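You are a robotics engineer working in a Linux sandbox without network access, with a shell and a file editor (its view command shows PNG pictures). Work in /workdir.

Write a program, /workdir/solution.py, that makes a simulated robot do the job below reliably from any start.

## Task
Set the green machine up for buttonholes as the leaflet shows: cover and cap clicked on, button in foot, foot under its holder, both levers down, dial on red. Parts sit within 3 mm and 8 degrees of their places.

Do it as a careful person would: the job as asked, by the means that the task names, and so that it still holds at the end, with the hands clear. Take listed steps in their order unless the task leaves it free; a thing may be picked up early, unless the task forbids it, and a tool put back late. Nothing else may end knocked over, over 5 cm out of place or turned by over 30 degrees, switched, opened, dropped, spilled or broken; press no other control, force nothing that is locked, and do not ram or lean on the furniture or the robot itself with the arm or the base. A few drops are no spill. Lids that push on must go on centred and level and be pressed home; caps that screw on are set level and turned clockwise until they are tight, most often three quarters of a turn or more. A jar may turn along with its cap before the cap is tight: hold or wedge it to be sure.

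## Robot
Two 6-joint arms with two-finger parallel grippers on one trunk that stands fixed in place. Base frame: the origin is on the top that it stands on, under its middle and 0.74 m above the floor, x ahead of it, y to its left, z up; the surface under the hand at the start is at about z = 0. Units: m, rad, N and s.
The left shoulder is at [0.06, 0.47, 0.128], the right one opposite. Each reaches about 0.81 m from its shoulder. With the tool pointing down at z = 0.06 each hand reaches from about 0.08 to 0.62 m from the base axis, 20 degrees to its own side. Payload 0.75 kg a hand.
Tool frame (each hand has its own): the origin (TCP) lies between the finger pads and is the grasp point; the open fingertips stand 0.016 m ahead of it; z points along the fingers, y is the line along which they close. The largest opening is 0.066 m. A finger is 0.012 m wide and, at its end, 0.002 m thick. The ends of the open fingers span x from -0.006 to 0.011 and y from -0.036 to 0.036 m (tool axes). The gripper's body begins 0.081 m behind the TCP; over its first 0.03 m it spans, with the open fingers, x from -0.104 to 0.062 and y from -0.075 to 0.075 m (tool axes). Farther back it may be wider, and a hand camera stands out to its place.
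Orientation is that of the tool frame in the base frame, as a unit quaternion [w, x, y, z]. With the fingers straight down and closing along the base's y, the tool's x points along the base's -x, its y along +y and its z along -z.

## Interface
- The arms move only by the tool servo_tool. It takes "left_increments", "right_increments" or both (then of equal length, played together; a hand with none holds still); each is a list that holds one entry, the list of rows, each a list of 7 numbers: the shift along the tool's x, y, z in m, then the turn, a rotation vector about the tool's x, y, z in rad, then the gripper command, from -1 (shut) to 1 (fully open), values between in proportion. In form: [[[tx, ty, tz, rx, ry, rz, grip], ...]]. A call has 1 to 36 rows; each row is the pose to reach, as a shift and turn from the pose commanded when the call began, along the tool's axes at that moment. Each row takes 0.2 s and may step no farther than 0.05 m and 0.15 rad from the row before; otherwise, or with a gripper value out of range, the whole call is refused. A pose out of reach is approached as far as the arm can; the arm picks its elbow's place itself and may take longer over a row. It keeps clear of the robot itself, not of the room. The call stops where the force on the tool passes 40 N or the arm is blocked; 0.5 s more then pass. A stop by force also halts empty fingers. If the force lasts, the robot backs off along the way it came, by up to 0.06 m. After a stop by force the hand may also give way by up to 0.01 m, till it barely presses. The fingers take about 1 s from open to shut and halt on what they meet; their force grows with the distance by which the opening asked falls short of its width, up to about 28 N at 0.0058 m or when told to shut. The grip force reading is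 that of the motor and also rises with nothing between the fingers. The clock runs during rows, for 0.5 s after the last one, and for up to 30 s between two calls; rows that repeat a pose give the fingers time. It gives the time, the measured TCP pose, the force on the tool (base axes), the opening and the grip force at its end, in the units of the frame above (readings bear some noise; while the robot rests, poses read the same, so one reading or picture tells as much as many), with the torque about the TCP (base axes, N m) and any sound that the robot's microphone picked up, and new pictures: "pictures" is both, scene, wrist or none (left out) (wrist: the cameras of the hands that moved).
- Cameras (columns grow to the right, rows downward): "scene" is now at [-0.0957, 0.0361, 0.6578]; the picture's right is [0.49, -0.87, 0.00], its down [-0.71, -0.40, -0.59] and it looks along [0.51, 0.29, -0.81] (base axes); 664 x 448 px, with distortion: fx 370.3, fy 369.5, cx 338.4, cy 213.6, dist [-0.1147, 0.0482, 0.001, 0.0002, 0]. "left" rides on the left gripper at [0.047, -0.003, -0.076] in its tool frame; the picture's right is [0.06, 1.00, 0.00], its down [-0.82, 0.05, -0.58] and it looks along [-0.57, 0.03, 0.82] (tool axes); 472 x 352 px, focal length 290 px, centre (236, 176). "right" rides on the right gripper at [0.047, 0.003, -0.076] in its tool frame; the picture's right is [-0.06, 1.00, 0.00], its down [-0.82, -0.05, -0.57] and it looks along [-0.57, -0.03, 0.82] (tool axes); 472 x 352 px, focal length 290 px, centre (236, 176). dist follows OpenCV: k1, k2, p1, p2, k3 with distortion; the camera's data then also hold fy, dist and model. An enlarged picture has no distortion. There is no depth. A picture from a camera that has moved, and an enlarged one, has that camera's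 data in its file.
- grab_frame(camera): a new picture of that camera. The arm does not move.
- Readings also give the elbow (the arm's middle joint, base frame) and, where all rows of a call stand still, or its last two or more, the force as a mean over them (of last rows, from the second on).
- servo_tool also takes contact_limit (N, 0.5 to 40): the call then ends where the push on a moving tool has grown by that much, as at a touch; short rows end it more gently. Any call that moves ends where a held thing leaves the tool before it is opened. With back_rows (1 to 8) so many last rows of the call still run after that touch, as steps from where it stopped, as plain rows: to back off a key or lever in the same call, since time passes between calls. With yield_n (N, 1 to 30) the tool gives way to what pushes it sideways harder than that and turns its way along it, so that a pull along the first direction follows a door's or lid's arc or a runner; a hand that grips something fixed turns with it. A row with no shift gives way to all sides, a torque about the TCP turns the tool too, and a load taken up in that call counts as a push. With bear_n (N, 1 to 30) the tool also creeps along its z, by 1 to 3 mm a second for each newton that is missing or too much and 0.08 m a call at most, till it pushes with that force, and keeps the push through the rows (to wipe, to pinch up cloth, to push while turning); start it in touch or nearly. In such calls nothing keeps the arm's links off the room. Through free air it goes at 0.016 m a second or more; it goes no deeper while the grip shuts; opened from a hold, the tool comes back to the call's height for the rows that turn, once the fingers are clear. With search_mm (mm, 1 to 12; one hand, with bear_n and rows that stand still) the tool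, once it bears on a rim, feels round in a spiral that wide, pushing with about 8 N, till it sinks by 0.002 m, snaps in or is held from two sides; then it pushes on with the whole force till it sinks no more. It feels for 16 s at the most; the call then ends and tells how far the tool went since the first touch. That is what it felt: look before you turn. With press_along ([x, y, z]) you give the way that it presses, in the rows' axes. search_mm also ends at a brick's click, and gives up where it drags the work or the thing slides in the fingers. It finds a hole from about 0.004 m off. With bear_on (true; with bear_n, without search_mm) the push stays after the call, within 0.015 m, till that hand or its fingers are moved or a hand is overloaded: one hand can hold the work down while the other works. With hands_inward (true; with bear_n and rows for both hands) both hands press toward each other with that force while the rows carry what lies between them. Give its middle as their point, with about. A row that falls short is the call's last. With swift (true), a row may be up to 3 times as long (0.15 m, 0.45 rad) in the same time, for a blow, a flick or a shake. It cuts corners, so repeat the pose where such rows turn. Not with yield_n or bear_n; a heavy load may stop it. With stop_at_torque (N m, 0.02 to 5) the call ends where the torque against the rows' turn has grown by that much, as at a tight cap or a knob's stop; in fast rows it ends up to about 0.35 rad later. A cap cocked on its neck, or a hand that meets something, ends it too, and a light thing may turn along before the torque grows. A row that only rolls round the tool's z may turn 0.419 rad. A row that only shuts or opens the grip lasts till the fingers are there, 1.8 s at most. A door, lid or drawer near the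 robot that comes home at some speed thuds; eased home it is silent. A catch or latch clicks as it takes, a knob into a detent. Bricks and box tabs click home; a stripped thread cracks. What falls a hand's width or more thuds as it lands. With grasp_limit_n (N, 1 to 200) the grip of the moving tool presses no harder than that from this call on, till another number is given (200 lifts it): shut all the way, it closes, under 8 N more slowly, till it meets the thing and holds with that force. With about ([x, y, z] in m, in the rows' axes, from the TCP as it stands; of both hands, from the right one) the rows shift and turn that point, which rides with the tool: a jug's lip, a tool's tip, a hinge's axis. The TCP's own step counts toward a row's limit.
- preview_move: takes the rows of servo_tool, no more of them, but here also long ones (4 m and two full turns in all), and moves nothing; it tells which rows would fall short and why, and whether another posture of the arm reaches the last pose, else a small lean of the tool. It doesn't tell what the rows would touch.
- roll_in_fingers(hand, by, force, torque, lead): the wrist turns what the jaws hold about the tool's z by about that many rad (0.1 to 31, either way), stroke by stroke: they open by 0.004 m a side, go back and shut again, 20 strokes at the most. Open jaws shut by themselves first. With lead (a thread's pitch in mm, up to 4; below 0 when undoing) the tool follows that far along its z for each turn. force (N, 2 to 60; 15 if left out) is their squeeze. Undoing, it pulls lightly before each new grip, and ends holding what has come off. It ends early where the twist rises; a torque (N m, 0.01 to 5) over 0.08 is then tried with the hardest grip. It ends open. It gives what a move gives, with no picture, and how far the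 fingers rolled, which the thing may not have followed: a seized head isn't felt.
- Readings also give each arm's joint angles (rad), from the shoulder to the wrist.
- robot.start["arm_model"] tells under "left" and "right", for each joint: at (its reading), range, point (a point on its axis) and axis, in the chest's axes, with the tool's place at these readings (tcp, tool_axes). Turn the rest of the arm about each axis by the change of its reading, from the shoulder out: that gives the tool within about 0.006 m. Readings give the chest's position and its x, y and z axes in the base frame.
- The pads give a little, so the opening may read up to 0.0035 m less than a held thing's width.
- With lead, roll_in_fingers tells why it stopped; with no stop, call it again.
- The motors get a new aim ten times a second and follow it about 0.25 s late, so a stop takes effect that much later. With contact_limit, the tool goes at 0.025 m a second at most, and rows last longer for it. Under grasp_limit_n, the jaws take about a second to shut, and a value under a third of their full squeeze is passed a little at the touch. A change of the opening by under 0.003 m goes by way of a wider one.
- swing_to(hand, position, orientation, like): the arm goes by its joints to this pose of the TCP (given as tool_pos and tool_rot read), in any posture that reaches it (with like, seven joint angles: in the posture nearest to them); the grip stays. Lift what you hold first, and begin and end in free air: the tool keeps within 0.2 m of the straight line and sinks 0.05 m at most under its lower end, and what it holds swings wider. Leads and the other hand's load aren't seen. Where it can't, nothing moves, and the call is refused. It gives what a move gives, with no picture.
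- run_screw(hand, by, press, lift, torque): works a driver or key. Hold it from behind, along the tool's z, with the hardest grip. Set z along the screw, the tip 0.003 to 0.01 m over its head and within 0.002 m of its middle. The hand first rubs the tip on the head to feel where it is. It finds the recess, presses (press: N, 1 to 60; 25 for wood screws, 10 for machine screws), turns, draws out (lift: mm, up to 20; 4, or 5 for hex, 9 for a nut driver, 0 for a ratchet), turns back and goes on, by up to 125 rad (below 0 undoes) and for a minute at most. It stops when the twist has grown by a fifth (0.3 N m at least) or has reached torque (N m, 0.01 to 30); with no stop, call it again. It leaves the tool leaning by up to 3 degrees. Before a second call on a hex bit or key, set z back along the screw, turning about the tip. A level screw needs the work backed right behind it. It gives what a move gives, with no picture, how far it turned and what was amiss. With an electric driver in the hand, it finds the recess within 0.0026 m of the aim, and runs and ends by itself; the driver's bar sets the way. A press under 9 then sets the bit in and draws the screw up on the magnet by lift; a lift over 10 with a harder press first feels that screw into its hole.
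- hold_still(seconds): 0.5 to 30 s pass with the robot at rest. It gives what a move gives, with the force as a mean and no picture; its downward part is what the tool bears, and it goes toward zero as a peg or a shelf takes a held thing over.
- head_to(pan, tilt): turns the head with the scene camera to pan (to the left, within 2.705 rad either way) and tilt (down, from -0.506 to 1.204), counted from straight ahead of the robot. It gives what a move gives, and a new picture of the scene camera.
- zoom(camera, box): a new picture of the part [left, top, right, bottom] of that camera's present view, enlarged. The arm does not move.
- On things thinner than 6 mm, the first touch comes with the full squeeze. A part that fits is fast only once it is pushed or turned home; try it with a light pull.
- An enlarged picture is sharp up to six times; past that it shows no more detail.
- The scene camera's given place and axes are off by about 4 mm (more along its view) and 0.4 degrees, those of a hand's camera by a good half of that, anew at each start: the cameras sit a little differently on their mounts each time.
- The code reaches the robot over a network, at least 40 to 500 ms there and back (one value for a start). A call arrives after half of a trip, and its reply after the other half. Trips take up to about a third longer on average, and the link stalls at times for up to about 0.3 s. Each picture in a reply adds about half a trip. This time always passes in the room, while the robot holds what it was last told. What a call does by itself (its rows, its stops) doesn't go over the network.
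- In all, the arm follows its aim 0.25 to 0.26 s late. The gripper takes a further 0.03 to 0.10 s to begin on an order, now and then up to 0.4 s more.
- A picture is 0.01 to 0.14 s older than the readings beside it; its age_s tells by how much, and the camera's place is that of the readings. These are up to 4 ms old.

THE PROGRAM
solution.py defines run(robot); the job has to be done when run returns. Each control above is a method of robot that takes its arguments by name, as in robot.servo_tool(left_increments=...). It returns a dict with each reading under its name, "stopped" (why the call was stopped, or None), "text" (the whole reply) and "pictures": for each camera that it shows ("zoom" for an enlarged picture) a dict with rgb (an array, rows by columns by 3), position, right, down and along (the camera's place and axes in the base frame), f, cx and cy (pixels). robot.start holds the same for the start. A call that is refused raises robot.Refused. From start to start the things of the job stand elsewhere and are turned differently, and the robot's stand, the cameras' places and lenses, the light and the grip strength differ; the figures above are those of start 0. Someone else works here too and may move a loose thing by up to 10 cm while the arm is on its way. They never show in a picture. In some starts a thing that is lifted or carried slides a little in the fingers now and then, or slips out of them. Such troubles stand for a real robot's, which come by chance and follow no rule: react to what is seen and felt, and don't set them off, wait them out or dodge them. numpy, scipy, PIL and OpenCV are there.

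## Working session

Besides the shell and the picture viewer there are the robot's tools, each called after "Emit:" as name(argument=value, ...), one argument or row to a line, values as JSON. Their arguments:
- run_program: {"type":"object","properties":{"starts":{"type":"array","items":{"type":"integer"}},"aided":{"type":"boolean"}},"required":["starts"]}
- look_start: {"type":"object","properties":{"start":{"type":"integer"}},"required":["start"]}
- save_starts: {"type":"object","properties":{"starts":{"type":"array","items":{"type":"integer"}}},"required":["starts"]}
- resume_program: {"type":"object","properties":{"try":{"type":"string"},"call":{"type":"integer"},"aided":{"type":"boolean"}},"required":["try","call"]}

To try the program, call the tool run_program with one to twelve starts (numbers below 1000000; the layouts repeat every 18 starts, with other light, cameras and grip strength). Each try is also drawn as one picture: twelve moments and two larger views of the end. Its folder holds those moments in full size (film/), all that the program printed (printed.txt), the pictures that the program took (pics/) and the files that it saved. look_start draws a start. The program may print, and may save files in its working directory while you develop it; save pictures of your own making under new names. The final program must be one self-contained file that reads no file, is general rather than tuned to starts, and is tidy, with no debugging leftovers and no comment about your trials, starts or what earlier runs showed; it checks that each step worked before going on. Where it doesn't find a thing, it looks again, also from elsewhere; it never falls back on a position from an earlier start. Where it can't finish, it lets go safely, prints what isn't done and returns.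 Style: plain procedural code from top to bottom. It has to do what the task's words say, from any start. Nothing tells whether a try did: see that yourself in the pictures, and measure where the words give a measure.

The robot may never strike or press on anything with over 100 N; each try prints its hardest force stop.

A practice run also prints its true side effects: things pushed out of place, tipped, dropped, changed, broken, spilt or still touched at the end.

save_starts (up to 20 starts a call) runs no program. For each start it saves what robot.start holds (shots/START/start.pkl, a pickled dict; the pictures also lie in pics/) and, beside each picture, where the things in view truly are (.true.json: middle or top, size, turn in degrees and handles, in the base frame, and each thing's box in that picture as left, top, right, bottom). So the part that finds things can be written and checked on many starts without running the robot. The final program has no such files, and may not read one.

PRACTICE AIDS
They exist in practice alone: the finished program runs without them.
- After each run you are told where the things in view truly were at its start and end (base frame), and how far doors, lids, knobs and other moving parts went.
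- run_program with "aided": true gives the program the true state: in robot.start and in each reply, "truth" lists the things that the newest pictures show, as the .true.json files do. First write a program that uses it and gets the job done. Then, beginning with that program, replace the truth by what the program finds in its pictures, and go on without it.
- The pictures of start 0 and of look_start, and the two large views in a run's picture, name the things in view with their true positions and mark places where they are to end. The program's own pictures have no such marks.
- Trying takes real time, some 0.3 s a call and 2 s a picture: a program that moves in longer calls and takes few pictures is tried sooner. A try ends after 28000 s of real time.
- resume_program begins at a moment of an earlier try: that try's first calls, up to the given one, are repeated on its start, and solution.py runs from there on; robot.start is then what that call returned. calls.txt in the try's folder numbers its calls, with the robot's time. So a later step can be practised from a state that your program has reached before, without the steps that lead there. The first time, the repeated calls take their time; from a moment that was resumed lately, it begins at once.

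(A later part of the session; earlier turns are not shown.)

Emit:
run_program(
  starts=[62,63,64,65,66,67,68,69,70,71,72,73],
)

```text
start 62: the program ran to its end; ended at 1191 s after 631 calls; force stops 0; side effects: none; picture: runs/044_start62/film.png
truly, at the start (base frame, m): black bobbin basket middle [0.331, 0.191, 0.007], turned -93.0 degrees; plastic bobbin middle [0.286, 0.357, 0.006], turned -153.0 degrees; yellow buttonhole cam middle [0.251, 0.474, 0.008], turned 10.0 degrees; long spool spindle middle [0.203, 0.274, 0.045], turned 114.0 degrees; red felt washer middle [0.365, 0.32, 0.016], turned -96.0 degrees; silk reel middle [0.395, 0.129, 0.027], turned -137.0 degrees; grey sliding foot middle [0.213, 0.114, 0.005], turned -72.0 degrees; coat button middle [0.358, 0.258, 0.017], turned -96.0 degrees; smoked well cover middle [0.281, 0.28, 0.006], turned 84.0 degrees; reel cap middle [0.165, 0.342, 0.008], turned -1.0 degrees; green pattern dial middle [0.285, -0.162, 0.156], turned to -60.0 degrees (shut -60.0, open 60.0); red trip lever middle [0.383, 0.057, 0.132], slid to 0.0 (shut 0.0, open 0.036); small parts rest middle [0.365, 0.32, 0.01], turned -96.0 degrees; spare machine foot holder middle [0.353, 0.032, 0.114], slid to 0.0 (shut 0.0, open 0.009); buttonhole leaflet middle [0.56, 0.292, 0.133], turned -87.0 degrees; cream lifter lever middle [0.326, -0.038, 0.153], turned to 0.0 degrees (shut 0.0, open 55.0)
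truly, at the end (base frame, m): yellow buttonhole cam middle [0.349, -0.065, 0.245], turned -90.0 degrees; long spool spindle middle [0.351, -0.158, 0.269], turned -67.0 degrees; red felt washer middle [0.352, -0.158, 0.248], turned 110.0 degrees; silk reel middle [0.351, -0.158, 0.277], turned 14.0 degrees; grey sliding foot middle [0.376, 0.034, 0.077], turned -90.0 degrees; coat button middle [0.426, 0.033, 0.078], turned 138.0 degrees; smoked well cover middle [0.304, 0.031, 0.075], turned -90.0 degrees; reel cap middle [0.351, -0.158, 0.312], turned -149.0 degrees; green pattern dial middle [0.285, -0.162, 0.156], turned to 60.0 degrees (shut -60.0, open 60.0); small parts rest middle [0.365, 0.32, 0.01], turned -96.0 degrees; buttonhole leaflet middle [0.56, 0.292, 0.133], turned -87.0 degrees
truly, parts that move: green pattern dial turns from -60 (shut) to 60 (open) degrees: -60 at the start, -60 to 60 on the way, 60 at the end; red trip lever slides from 0 (shut) to 36 (open) mm: 0 at the start, 0 to 36 on the way, 36 at the end; spare machine foot holder slides from 0 (shut) to 9 (open) mm: 0 at the start, 0 to 9 on the way, 9 at the end; cream lifter lever turns from 0 (shut) to 55 (open) degrees: 0 at the start, 0 to 55 on the way, 55 at the end
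reel: the reel is not where it was

start 63: the program ran to its end; ended at 1097 s after 600 calls; force stops 0; side effects: none; picture: runs/044_start63/film.png
truly, at the start (base frame, m): black bobbin basket middle [0.228, 0.374, 0.007], turned 93.0 degrees; plastic bobbin middle [0.154, 0.172, 0.006], turned 171.0 degrees; yellow buttonhole cam middle [0.383, 0.462, 0.008], turned -167.0 degrees; long spool spindle middle [0.166, 0.052, 0.045], turned -25.0 degrees; red felt washer middle [0.37, 0.306, 0.016], turned -103.0 degrees; silk reel middle [0.242, 0.059, 0.027], turned -65.0 degrees; grey sliding foot middle [0.233, 0.124, 0.005], turned 89.0 degrees; coat button middle [0.355, 0.245, 0.017], turned -103.0 degrees; smoked well cover middle [0.068, 0.303, 0.006], turned -87.0 degrees; reel cap middle [0.227, 0.192, 0.008], turned 13.0 degrees; green pattern dial middle [0.285, -0.162, 0.156], turned to -60.0 degrees (shut -60.0, open 60.0); small parts rest middle [0.37, 0.306, 0.01], turned -103.0 degrees; red trip lever middle [0.383, 0.057, 0.132], slid to 0.0 (shut 0.0, open 0.036); spare machine foot holder middle [0.353, 0.032, 0.114], slid to 0.0 (shut 0.0, open 0.009); buttonhole leaflet middle [0.555, 0.259, 0.133], turned -96.0 degrees
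truly, at the end (base frame, m): yellow buttonhole cam middle [0.349, -0.064, 0.245], turned -89.0 degrees; long spool spindle middle [0.351, -0.159, 0.269], turned -84.0 degrees; red felt washer middle [0.351, -0.159, 0.248], turned 109.0 degrees; silk reel middle [0.351, -0.159, 0.277], turned -21.0 degrees; grey sliding foot middle [0.376, 0.033, 0.077], turned -90.0 degrees; coat button middle [0.425, 0.032, 0.078], turned 166.0 degrees; smoked well cover middle [0.304, 0.032, 0.075], turned -90.0 degrees; reel cap middle [0.351, -0.159, 0.312], turned -49.0 degrees; green pattern dial middle [0.285, -0.162, 0.156], turned to 60.0 degrees (shut -60.0, open 60.0); small parts rest middle [0.37, 0.306, 0.01], turned -103.0 degrees; buttonhole leaflet middle [0.555, 0.259, 0.133], turned -96.0 degrees
truly, parts that move: green pattern dial turns from -60 (shut) to 60 (open) degrees: -60 at the start, -60 to 60 on the way, 60 at the end; red trip lever slides from 0 (shut) to 36 (open) mm: 0 at the start, 0 to 36 on the way, 36 at the end; spare machine foot holder slides from 0 (shut) to 9 (open) mm: 0 at the start, 0 to 9 on the way, 9 at the end; cream lifter lever turns from 0 (shut) to 55 (open) degrees: 0 at the start, 0 to 55 on the way, 55 at the end

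start 64: the program ran to its end; ended at 1473 s after 697 calls; force stops 0; side effects: none; picture: runs/044_start64/film.png
truly, at the start (base frame, m): black bobbin basket middle [0.305, 0.224, 0.007], turned -138.0 degrees; plastic bobbin middle [0.25, 0.334, 0.006], turned 72.0 degrees; yellow buttonhole cam middle [0.204, 0.469, 0.008], turned 76.0 degrees; long spool spindle middle [0.353, 0.486, 0.045], turned 71.0 degrees; red felt washer middle [0.46, 0.355, 0.016], turned -75.0 degrees; silk reel middle [0.422, 0.495, 0.027], turned 53.0 degrees; grey sliding foot middle [0.259, 0.066, 0.005], turned -44.0 degrees; coat button middle [0.476, 0.295, 0.017], turned -75.0 degrees; smoked well cover middle [0.1, 0.188, 0.006], turned -8.0 degrees; reel cap middle [0.33, 0.303, 0.008], turned 81.0 degrees; spare machine foot holder middle [0.403, 0.082, 0.114], slid to 0.0 (shut 0.0, open 0.009); cream lifter lever middle [0.376, 0.012, 0.153], turned to 0.0 degrees (shut 0.0, open 55.0); green pattern dial middle [0.335, -0.112, 0.156], turned to -60.0 degrees (shut -60.0, open 60.0); small parts rest middle [0.46, 0.355, 0.01], turned -75.0 degrees
truly, at the end (base frame, m): yellow buttonhole cam middle [0.399, -0.015, 0.245], turned -90.0 degrees; long spool spindle middle [0.401, -0.109, 0.269], turned -156.0 degrees; silk reel middle [0.402, -0.109, 0.277], turned -173.0 degrees; grey sliding foot middle [0.426, 0.084, 0.077], turned -90.0 degrees; coat button middle [0.476, 0.082, 0.078], turned 140.0 degrees; smoked well cover middle [0.354, 0.082, 0.075], turned -90.0 degrees; reel cap middle [0.401, -0.109, 0.312], turned -138.0 degrees; small parts rest middle [0.46, 0.355, 0.01], turned -75.0 degrees; green pattern dial middle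 [0.335, -0.112, 0.156], turned to 60.0 degrees (shut -60.0, open 60.0)
truly, parts that move: spare machine foot holder slides from 0 (shut) to 9 (open) mm: 0 at the start, 0 to 9 on the way, 9 at the end; cream lifter lever turns from 0 (shut) to 55 (open) degrees: 0 at the start, 0 to 55 on the way, 55 at the end; green pattern dial turns from -60 (shut) to 60 (open) degrees: -60 at the start, -60 to 60 on the way, 60 at the end; red trip lever slides from 0 (shut) to 36 (open) mm: 0 at the start, 0 to 36 on the way, 36 at the end
spindle: the spindle is not where it was
spindle: the spindle did not go on

start 65: the program ran to its end; ended at 1173 s after 620 calls; force stops 0; side effects: none; picture: runs/044_start65/film.png
truly, at the start (base frame, m): black bobbin basket middle [0.199, 0.386, 0.007], turned 137.0 degrees; plastic bobbin middle [0.203, 0.252, 0.006], turned -173.0 degrees; yellow buttonhole cam middle [0.31, 0.392, 0.008], turned -90.0 degrees; long spool spindle middle [0.255, 0.403, 0.045], turned 7.0 degrees; red felt washer middle [0.391, 0.318, 0.016], turned -87.0 degrees; silk reel middle [0.163, 0.323, 0.027], turned 15.0 degrees; grey sliding foot middle [0.231, 0.158, 0.005], turned 104.0 degrees; coat button middle [0.394, 0.256, 0.017], turned -87.0 degrees; smoked well cover middle [0.363, 0.463, 0.006], turned -8.0 degrees; reel cap middle [0.371, 0.176, 0.008], turned -164.0 degrees; green pattern dial middle [0.285, -0.162, 0.156], turned to -60.0 degrees (shut -60.0, open 60.0); red trip lever middle [0.383, 0.057, 0.132], slid to 0.0 (shut 0.0, open 0.036); small parts rest middle [0.391, 0.318, 0.01], turned -87.0 degrees; spare machine foot holder middle [0.353, 0.032, 0.114], slid to 0.0 (shut 0.0, open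 0.009); buttonhole leaflet middle [0.554, 0.208, 0.133], turned -86.0 degrees; cream lifter lever middle [0.326, -0.038, 0.153], turned to 0.0 degrees (shut 0.0, open 55.0)
truly, at the end (base frame, m): yellow buttonhole cam middle [0.349, -0.064, 0.245], turned -90.0 degrees; long spool spindle middle [0.351, -0.158, 0.269], turned -162.0 degrees; red felt washer middle [0.351, -0.158, 0.248], turned 19.0 degrees; silk reel middle [0.352, -0.157, 0.277], turned -135.0 degrees; grey sliding foot middle [0.376, 0.034, 0.077], turned -90.0 degrees; coat button middle [0.426, 0.032, 0.078], turned 144.0 degrees; smoked well cover middle [0.304, 0.031, 0.075], turned -90.0 degrees; reel cap middle [0.351, -0.158, 0.312], turned -60.0 degrees; green pattern dial middle [0.285, -0.162, 0.156], turned to 60.0 degrees (shut -60.0, open 60.0); small parts rest middle [0.391, 0.318, 0.01], turned -87.0 degrees
truly, parts that move: green pattern dial turns from -60 (shut) to 60 (open) degrees: -60 at the start, -60 to 60 on the way, 60 at the end; red trip lever slides from 0 (shut) to 36 (open) mm: 0 at the start, 0 to 36 on the way, 36 at the end; spare machine foot holder slides from 0 (shut) to 9 (open) mm: 0 at the start, 0 to 9 on the way, 9 at the end; cream lifter lever turns from 0 (shut) to 55 (open) degrees: 0 at the start, 0 to 55 on the way, 55 at the end

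start 66: the program ran to its end; ended at 1177 s after 648 calls; force stops 0; side effects: none; picture: runs/044_start66/film.png
truly, at the start (base frame, m): black bobbin basket middle [0.41, 0.481, 0.007], turned 64.0 degrees; plastic bobbin middle [0.224, 0.252, 0.006], turned -32.0 degrees; yellow buttonhole cam middle [0.214, 0.422, 0.008], turned -78.0 degrees; long spool spindle middle [0.139, 0.201, 0.047], turned -45.0 degrees; red felt washer middle [0.382, 0.296, 0.016], turned -86.0 degrees; silk reel middle [0.442, 0.288, 0.027], turned 84.0 degrees; grey sliding foot middle [0.196, 0.314, 0.005], turned 83.0 degrees; coat button middle [0.386, 0.234, 0.017], turned -86.0 degrees; smoked well cover middle [0.133, 0.195, 0.006], turned -54.0 degrees; reel cap middle [0.216, 0.126, 0.008], turned 101.0 degrees; green pattern dial middle [0.285, -0.162, 0.156], turned to -60.0 degrees (shut -60.0, open 60.0); red trip lever middle [0.383, 0.057, 0.132], slid to 0.0 (shut 0.0, open 0.036); small parts rest middle [0.382, 0.296, 0.01], turned -86.0 degrees; spare machine foot holder middle [0.353, 0.032, 0.114], slid to 0.0 (shut 0.0, open 0.009); buttonhole leaflet middle [0.571, 0.312, 0.133], turned -90.0 degrees; cream lifter lever middle [0.326, -0.038, 0.153], turned to 0.0 degrees (shut 0.0, open 55.0)
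truly, at the end (base frame, m): yellow buttonhole cam middle [0.349, -0.065, 0.245], turned -90.0 degrees; long spool spindle middle [0.351, -0.158, 0.269], turned 120.0 degrees; red felt washer middle [0.351, -0.159, 0.248], turned 132.0 degrees; silk reel middle [0.351, -0.159, 0.277], turned -65.0 degrees; grey sliding foot middle [0.376, 0.034, 0.077], turned -89.0 degrees; coat button middle [0.426, 0.033, 0.077], turned 145.0 degrees; smoked well cover middle [0.304, 0.031, 0.076], turned -90.0 degrees; reel cap middle [0.351, -0.158, 0.312], turned 116.0 degrees; green pattern dial middle [0.285, -0.162, 0.156], turned to 60.0 degrees (shut -60.0, open 60.0); small parts rest middle [0.382, 0.296, 0.01], turned -86.0 degrees; buttonhole leaflet middle [0.571, 0.312, 0.133], turned -90.0 degrees
truly, parts that move: green pattern dial turns from -60 (shut) to 60 (open) degrees: -60 at the start, -60 to 60 on the way, 60 at the end; red trip lever slides from 0 (shut) to 36 (open) mm: 0 at the start, 0 to 36 on the way, 36 at the end; spare machine foot holder slides from 0 (shut) to 9 (open) mm: 0 at the start, 0 to 9 on the way, 8.9 at the end; cream lifter lever turns from 0 (shut) to 55 (open) degrees: 0 at the start, 0 to 55 on the way, 54.4 at the end

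start 67: the program ran to its end; ended at 1396 s after 647 calls; force stops 0; side effects: none; picture: runs/044_start67/film.png
truly, at the start (base frame, m): black bobbin basket middle [0.173, 0.315, 0.007], turned 40.0 degrees; plastic bobbin middle [0.284, 0.388, 0.006], turned 81.0 degrees; yellow buttonhole cam middle [0.044, 0.322, 0.008], turned 32.0 degrees; long spool spindle middle [0.335, 0.472, 0.045], turned -157.0 degrees; red felt washer middle [0.373, 0.333, 0.016], turned -80.0 degrees; silk reel middle [0.237, 0.321, 0.027], turned 94.0 degrees; grey sliding foot middle [0.203, 0.114, 0.005], turned 91.0 degrees; coat button middle [0.384, 0.272, 0.017], turned -80.0 degrees; smoked well cover middle [0.363, 0.161, 0.006], turned 11.0 degrees; reel cap middle [0.185, 0.211, 0.008], turned -101.0 degrees; green pattern dial middle [0.285, -0.162, 0.156], turned to -60.0 degrees (shut -60.0, open 60.0); red trip lever middle [0.383, 0.057, 0.132], slid to 0.0 (shut 0.0, open 0.036); small parts rest middle [0.373, 0.333, 0.01], turned -80.0 degrees; spare machine foot holder middle [0.353, 0.032, 0.114], slid to 0.0 (shut 0.0, open 0.009); buttonhole leaflet middle [0.554, 0.278, 0.133], turned -90.0 degrees; cream lifter lever middle [0.326, -0.038, 0.153], turned to 0.0 degrees (shut 0.0, open 55.0)
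truly, at the end (base frame, m): yellow buttonhole cam middle [0.349, -0.064, 0.245], turned -90.0 degrees; long spool spindle middle [0.351, -0.158, 0.269], turned 17.0 degrees; silk reel middle [0.351, -0.159, 0.277], turned -161.0 degrees; grey sliding foot middle [0.377, 0.033, 0.077], turned -90.0 degrees; coat button middle [0.426, 0.032, 0.078], turned 144.0 degrees; smoked well cover middle [0.304, 0.031, 0.075], turned -90.0 degrees; reel cap middle [0.351, -0.158, 0.312], turned -129.0 degrees; green pattern dial middle [0.285, -0.162, 0.156], turned to 59.8 degrees (shut -60.0, open 60.0); small parts rest middle [0.373, 0.333, 0.01], turned -80.0 degrees; buttonhole leaflet middle [0.554, 0.278, 0.133], turned -90.0 degrees
truly, parts that move: green pattern dial turns from -60 (shut) to 60 (open) degrees: -60 at the start, -60 to 60 on the way, 59.8 at the end; red trip lever slides from 0 (shut) to 36 (open) mm: 0 at the start, 0 to 36 on the way, 36 at the end; spare machine foot holder slides from 0 (shut) to 9 (open) mm: 0 at the start, 0 to 9 on the way, 9 at the end; cream lifter lever turns from 0 (shut) to 55 (open) degrees: 0 at the start, 0 to 55 on the way, 55 at the end

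start 68: the program ran to its end; ended at 1196 s after 514 calls; force stops 0; side effects: none; picture: runs/044_start68/film.png
truly, at the start (base frame, m): black bobbin basket middle [0.229, 0.181, 0.007], turned 141.0 degrees; plastic bobbin middle [0.062, 0.262, 0.006], turned 52.0 degrees; yellow buttonhole cam middle [0.22, 0.333, 0.008], turned -65.0 degrees; long spool spindle middle [0.289, 0.226, 0.045], turned 24.0 degrees; red felt washer middle [0.414, 0.344, 0.016], turned -89.0 degrees; silk reel middle [0.251, 0.454, 0.027], turned 180.0 degrees; grey sliding foot middle [0.366, 0.161, 0.005], turned 90.0 degrees; coat button middle [0.415, 0.282, 0.017], turned -89.0 degrees; smoked well cover middle [0.121, 0.101, 0.006], turned 78.0 degrees; reel cap middle [0.033, 0.349, 0.008], turned -40.0 degrees; green pattern dial middle [0.285, -0.162, 0.156], turned to -60.0 degrees (shut -60.0, open 60.0); red trip lever middle [0.383, 0.057, 0.132], slid to 0.0 (shut 0.0, open 0.036); spare machine foot holder middle [0.353, 0.032, 0.114], slid to 0.0 (shut 0.0, open 0.009); small parts rest middle [0.414, 0.344, 0.01], turned -89.0 degrees; buttonhole leaflet middle [0.556, 0.297, 0.133], turned -89.0 degrees; cream lifter lever middle [0.326, -0.038, 0.153], turned to 0.0 degrees (shut 0.0, open 55.0)
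truly, at the end (base frame, m): yellow buttonhole cam middle [0.349, -0.065, 0.245], turned -90.0 degrees; long spool spindle middle [0.351, -0.159, 0.269], turned -160.0 degrees; red felt washer middle [0.351, -0.158, 0.248], turned 19.0 degrees; silk reel middle [0.351, -0.16, 0.277], turned 30.0 degrees; grey sliding foot middle [0.366, 0.161, 0.005], turned 90.0 degrees; coat button middle [0.415, 0.282, 0.017], turned -89.0 degrees; smoked well cover middle [0.304, 0.031, 0.076], turned -90.0 degrees; reel cap middle [0.035, 0.367, 0.008], turned 5.0 degrees; green pattern dial middle [0.285, -0.162, 0.156], turned to -60.0 degrees (shut -60.0, open 60.0); small parts rest middle [0.414, 0.344, 0.01], turned -89.0 degrees; buttonhole leaflet middle [0.556, 0.297, 0.133], turned -89.0 degrees
truly, parts that move: green pattern dial turns from -60 (shut) to 60 (open) degrees: -60 at the start, -60 to -60 on the way, -60 at the end; red trip lever slides from 0 (shut) to 36 (open) mm: 0 at the start, 0 to 0 on the way, 0 at the end; spare machine foot holder slides from 0 (shut) to 9 (open) mm: 0 at the start, 0 to 0 on the way, 0 at the end; cream lifter lever turns from 0 (shut) to 55 (open) degrees: 0 at the start, 0 to 0 on the way, 0 at the end
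cap: the cap is not where it was
cap: no room to take the cap
cap: no room to take the cap
cap: no room to take the cap
cap: no room to take the cap
cap: no room to take the cap
cap: no room to take the cap
Stopped: the step with the cap kept failing. Not done: cap, foot, lifter, button, trip, dial.

start 69: the program ran to its end; ended at 1112 s after 578 calls; force stops 0; side effects: none; picture: runs/044_start69/film.png
truly, at the start (base frame, m): black bobbin basket middle [0.078, 0.281, 0.007], turned -56.0 degrees; plastic bobbin middle [0.175, 0.271, 0.006], turned -153.0 degrees; yellow buttonhole cam middle [0.371, 0.464, 0.008], turned -40.0 degrees; red felt washer middle [0.382, 0.299, 0.016], turned -73.0 degrees; silk reel middle [0.065, 0.344, 0.027], turned 111.0 degrees; grey sliding foot middle [0.247, 0.21, 0.005], turned -93.0 degrees; coat button middle [0.399, 0.24, 0.017], turned -73.0 degrees; smoked well cover middle [0.267, 0.456, 0.006], turned -67.0 degrees; reel cap middle [0.161, 0.092, 0.008], turned -25.0 degrees; green pattern dial middle [0.285, -0.162, 0.156], turned to -60.0 degrees (shut -60.0, open 60.0); small parts rest middle [0.382, 0.299, 0.01], turned -73.0 degrees; red trip lever middle [0.383, 0.057, 0.132], slid to 0.0 (shut 0.0, open 0.036); spare machine foot holder middle [0.353, 0.032, 0.114], slid to 0.0 (shut 0.0, open 0.009)
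truly, at the end (base frame, m): yellow buttonhole cam middle [0.349, -0.065, 0.245], turned -89.0 degrees; long spool spindle middle [0.351, -0.159, 0.269], turned -87.0 degrees; red felt washer middle [0.352, -0.159, 0.248], turned 134.0 degrees; silk reel middle [0.352, -0.158, 0.277], turned 95.0 degrees; grey sliding foot middle [0.376, 0.034, 0.077], turned -90.0 degrees; coat button middle [0.426, 0.031, 0.078], turned 137.0 degrees; smoked well cover middle [0.304, 0.031, 0.075], turned -90.0 degrees; reel cap middle [0.351, -0.159, 0.312], turned -55.0 degrees; green pattern dial middle [0.285, -0.162, 0.156], turned to 60.0 degrees (shut -60.0, open 60.0); small parts rest middle [0.382, 0.299, 0.01], turned -73.0 degrees; buttonhole leaflet middle [0.583, 0.304, 0.133], turned -90.0 degrees
truly, parts that move: green pattern dial turns from -60 (shut) to 60 (open) degrees: -60 at the start, -60 to 60 on the way, 60 at the end; red trip lever slides from 0 (shut) to 36 (open) mm: 0 at the start, 0 to 36 on the way, 36 at the end; spare machine foot holder slides from 0 (shut) to 9 (open) mm: 0 at the start, 0 to 9 on the way, 9 at the end; cream lifter lever turns from 0 (shut) to 55 (open) degrees: 0 at the start, 0 to 55 on the way, 55 at the end

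start 70: the program ran to its end; ended at 1398 s after 631 calls; force stops 0; side effects: none; picture: runs/044_start70/film.png
truly, at the start (base frame, m): black bobbin basket middle [0.245, 0.124, 0.007], turned 70.0 degrees; plastic bobbin middle [0.348, 0.215, 0.006], turned -46.0 degrees; yellow buttonhole cam middle [0.08, 0.19, 0.008], turned -3.0 degrees; long spool spindle middle [0.281, 0.392, 0.045], turned -23.0 degrees; red felt washer middle [0.432, 0.317, 0.016], turned -90.0 degrees; silk reel middle [0.199, 0.046, 0.027], turned 84.0 degrees; grey sliding foot middle [0.184, 0.437, 0.005], turned -8.0 degrees; coat button middle [0.432, 0.254, 0.017], turned -90.0 degrees; smoked well cover middle [0.156, 0.19, 0.006], turned -83.0 degrees; reel cap middle [0.183, -0.018, 0.008], turned 8.0 degrees; green pattern dial middle [0.335, -0.162, 0.156], turned to -60.0 degrees (shut -60.0, open 60.0); red trip lever middle [0.433, 0.057, 0.132], slid to 0.0 (shut 0.0, open 0.036); small parts rest middle [0.432, 0.317, 0.01], turned -90.0 degrees; spare machine foot holder middle [0.403, 0.032, 0.114], slid to 0.0 (shut 0.0, open 0.009); cream lifter lever middle [0.376, -0.038, 0.153], turned to 0.0 degrees (shut 0.0, open 55.0); buttonhole leaflet middle [0.6, 0.285, 0.133], turned -98.0 degrees
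truly, at the end (base frame, m): yellow buttonhole cam middle [0.399, -0.065, 0.245], turned -90.0 degrees; long spool spindle middle [0.401, -0.159, 0.269], turned 157.0 degrees; silk reel middle [0.401, -0.159, 0.277], turned 144.0 degrees; grey sliding foot middle [0.426, 0.033, 0.077], turned -91.0 degrees; coat button middle [0.476, 0.031, 0.078], turned 177.0 degrees; smoked well cover middle [0.354, 0.032, 0.075], turned -90.0 degrees; reel cap middle [0.401, -0.159, 0.312], turned 144.0 degrees; green pattern dial middle [0.335, -0.162, 0.156], turned to 60.0 degrees (shut -60.0, open 60.0); small parts rest middle [0.432, 0.317, 0.01], turned -90.0 degrees
truly, parts that move: green pattern dial turns from -60 (shut) to 60 (open) degrees: -60 at the start, -60 to 60 on the way, 60 at the end; red trip lever slides from 0 (shut) to 36 (open) mm: 0 at the start, 0 to 36 on the way, 36 at the end; spare machine foot holder slides from 0 (shut) to 9 (open) mm: 0 at the start, 0 to 9 on the way, 9 at the end; cream lifter lever turns from 0 (shut) to 55 (open) degrees: 0 at the start, 0 to 55 on the way, 54.8 at the end

start 71: the program ran to its end; ended at 1186 s after 628 calls; force stops 0; side effects: none; picture: runs/044_start71/film.png
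truly, at the start (base frame, m): black bobbin basket middle [0.07, 0.343, 0.007], turned 19.0 degrees; plastic bobbin middle [0.411, 0.426, 0.006], turned 87.0 degrees; yellow buttonhole cam middle [0.276, 0.394, 0.008], turned -35.0 degrees; long spool spindle middle [0.154, 0.083, 0.045], turned 0.0 degrees; red felt washer middle [0.381, 0.303, 0.016], turned -81.0 degrees; silk reel middle [0.264, 0.268, 0.027], turned -96.0 degrees; grey sliding foot middle [0.342, 0.165, 0.005], turned 77.0 degrees; coat button middle [0.391, 0.242, 0.017], turned -81.0 degrees; smoked well cover middle [0.163, 0.178, 0.006], turned 2.0 degrees; reel cap middle [0.382, 0.475, 0.008], turned -154.0 degrees; green pattern dial middle [0.285, -0.162, 0.156], turned to -60.0 degrees (shut -60.0, open 60.0); red trip lever middle [0.383, 0.057, 0.132], slid to 0.0 (shut 0.0, open 0.036); small parts rest middle [0.381, 0.303, 0.01], turned -81.0 degrees; spare machine foot holder middle [0.353, 0.032, 0.114], slid to 0.0 (shut 0.0, open 0.009); buttonhole leaflet middle [0.577, 0.308, 0.133], turned -91.0 degrees; cream lifter lever middle [0.326, -0.038, 0.153], turned to 0.0 degrees (shut 0.0, open 55.0)
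truly, at the end (base frame, m): yellow buttonhole cam middle [0.349, -0.064, 0.245], turned -90.0 degrees; long spool spindle middle [0.351, -0.158, 0.269], turned -28.0 degrees; red felt washer middle [0.351, -0.159, 0.248], turned 131.0 degrees; silk reel middle [0.351, -0.158, 0.277], turned 114.0 degrees; grey sliding foot middle [0.377, 0.034, 0.077], turned -90.0 degrees; coat button middle [0.427, 0.031, 0.077], turned 141.0 degrees; smoked well cover middle [0.304, 0.031, 0.076], turned -90.0 degrees; reel cap middle [0.351, -0.158, 0.312], turned 61.0 degrees; green pattern dial middle [0.285, -0.162, 0.156], turned to 60.0 degrees (shut -60.0, open 60.0); small parts rest middle [0.381, 0.303, 0.01], turned -81.0 degrees; buttonhole leaflet middle [0.577, 0.308, 0.133], turned -91.0 degrees
truly, parts that move: green pattern dial turns from -60 (shut) to 60 (open) degrees: -60 at the start, -60 to 60 on the way, 60 at the end; red trip lever slides from 0 (shut) to 36 (open) mm: 0 at the start, 0 to 36 on the way, 36 at the end; spare machine foot holder slides from 0 (shut) to 9 (open) mm: 0 at the start, 0 to 9 on the way, 8.9 at the end; cream lifter lever turns from 0 (shut) to 55 (open) degrees: 0 at the start, 0 to 55 on the way, 54.4 at the end

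start 72: the program ran to its end; ended at 1237 s after 601 calls; force stops 0; side effects: none; picture: runs/044_start72/film.png
truly, at the start (base frame, m): black bobbin basket middle [0.07, 0.141, 0.007], turned -141.0 degrees; plastic bobbin middle [0.296, 0.265, 0.006], turned 155.0 degrees; yellow buttonhole cam middle [0.256, 0.112, 0.008], turned -82.0 degrees; long spool spindle middle [0.238, 0.234, 0.045], turned 180.0 degrees; red felt washer middle [0.363, 0.36, 0.016], turned -81.0 degrees; silk reel middle [0.35, 0.494, 0.027], turned 57.0 degrees; grey sliding foot middle [0.218, 0.332, 0.005], turned 21.0 degrees; coat button middle [0.373, 0.299, 0.017], turned -81.0 degrees; smoked well cover middle [0.366, 0.203, 0.006], turned 17.0 degrees; reel cap middle [0.171, 0.206, 0.008], turned 29.0 degrees; green pattern dial middle [0.285, -0.162, 0.156], turned to -60.0 degrees (shut -60.0, open 60.0); small parts rest middle [0.363, 0.36, 0.01], turned -81.0 degrees; red trip lever middle [0.383, 0.057, 0.132], slid to 0.0 (shut 0.0, open 0.036); buttonhole leaflet middle [0.577, 0.299, 0.133], turned -91.0 degrees; cream lifter lever middle [0.326, -0.038, 0.153], turned to 0.0 degrees (shut 0.0, open 55.0)
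truly, at the end (base frame, m): yellow buttonhole cam middle [0.349, -0.064, 0.245], turned -91.0 degrees; long spool spindle middle [0.351, -0.158, 0.269], turned 27.0 degrees; silk reel middle [0.351, -0.159, 0.277], turned -93.0 degrees; grey sliding foot middle [0.376, 0.034, 0.077], turned -90.0 degrees; coat button middle [0.425, 0.031, 0.078], turned 138.0 degrees; smoked well cover middle [0.304, 0.031, 0.075], turned -90.0 degrees; reel cap middle [0.351, -0.158, 0.312], turned -31.0 degrees; green pattern dial middle [0.285, -0.162, 0.156], turned to 59.9 degrees (shut -60.0, open 60.0); small parts rest middle [0.363, 0.36, 0.01], turned -81.0 degrees; buttonhole leaflet middle [0.577, 0.299, 0.133], turned -91.0 degrees
truly, parts that move: green pattern dial turns from -60 (shut) to 60 (open) degrees: -60 at the start, -60 to 60 on the way, 59.9 at the end; red trip lever slides from 0 (shut) to 36 (open) mm: 0 at the start, 0 to 36 on the way, 36 at the end; cream lifter lever turns from 0 (shut) to 55 (open) degrees: 0 at the start, 0 to 55 on the way, 55 at the end; spare machine foot holder slides from 0 (shut) to 9 (open) mm: 0 at the start, 0 to 9 on the way, 9 at the end

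start 73: the program ran to its end; ended at 1104 s after 592 calls; force stops 0; side effects: none; picture: runs/044_start73/film.png
truly, at the start (base frame, m): black bobbin basket middle [0.193, 0.361, 0.007], turned 178.0 degrees; plastic bobbin middle [0.31, 0.367, 0.006], turned -82.0 degrees; yellow buttonhole cam middle [0.302, 0.254, 0.008], turned 43.0 degrees; long spool spindle middle [0.18, 0.309, 0.045], turned -79.0 degrees; red felt washer middle [0.41, 0.329, 0.016], turned -81.0 degrees; silk reel middle [0.373, 0.181, 0.027], turned 33.0 degrees; grey sliding foot middle [0.155, 0.071, 0.005], turned 171.0 degrees; coat button middle [0.419, 0.268, 0.017], turned -81.0 degrees; smoked well cover middle [0.258, 0.126, 0.006], turned -71.0 degrees; reel cap middle [0.122, 0.206, 0.008], turned -179.0 degrees; green pattern dial middle [0.285, -0.162, 0.156], turned to -60.0 degrees (shut -60.0, open 60.0); red trip lever middle [0.383, 0.057, 0.132], slid to 0.0 (shut 0.0, open 0.036); small parts rest middle [0.41, 0.329, 0.01], turned -81.0 degrees; spare machine foot holder middle [0.353, 0.032, 0.114], slid to 0.0 (shut 0.0, open 0.009); buttonhole leaflet middle [0.559, 0.307, 0.133], turned -91.0 degrees; cream lifter lever middle [0.326, -0.038, 0.153], turned to 0.0 degrees (shut 0.0, open 55.0)
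truly, at the end (base frame, m): yellow buttonhole cam middle [0.349, -0.065, 0.245], turned -90.0 degrees; long spool spindle middle [0.351, -0.159, 0.269], turned 134.0 degrees; red felt washer middle [0.351, -0.159, 0.248], turned 19.0 degrees; silk reel middle [0.351, -0.159, 0.277], turned 139.0 degrees; grey sliding foot middle [0.377, 0.033, 0.077], turned -90.0 degrees; coat button middle [0.427, 0.031, 0.078], turned 140.0 degrees; smoked well cover middle [0.304, 0.031, 0.075], turned -90.0 degrees; reel cap middle [0.351, -0.159, 0.312], turned 141.0 degrees; green pattern dial middle [0.285, -0.162, 0.156], turned to 60.0 degrees (shut -60.0, open 60.0); small parts rest middle [0.41, 0.329, 0.01], turned -81.0 degrees; buttonhole leaflet middle [0.559, 0.307, 0.133], turned -91.0 degrees
truly, parts that move: green pattern dial turns from -60 (shut) to 60 (open) degrees: -60 at the start, -60 to 60 on the way, 60 at the end; red trip lever slides from 0 (shut) to 36 (open) mm: 0 at the start, 0 to 36 on the way, 36 at the end; spare machine foot holder slides from 0 (shut) to 9 (open) mm: 0 at the start, 0 to 9 on the way, 9 at the end; cream lifter lever turns from 0 (shut) to 55 (open) degrees: 0 at the start, 0 to 55 on the way, 55 at the end
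reel: the reel is not where it was
```

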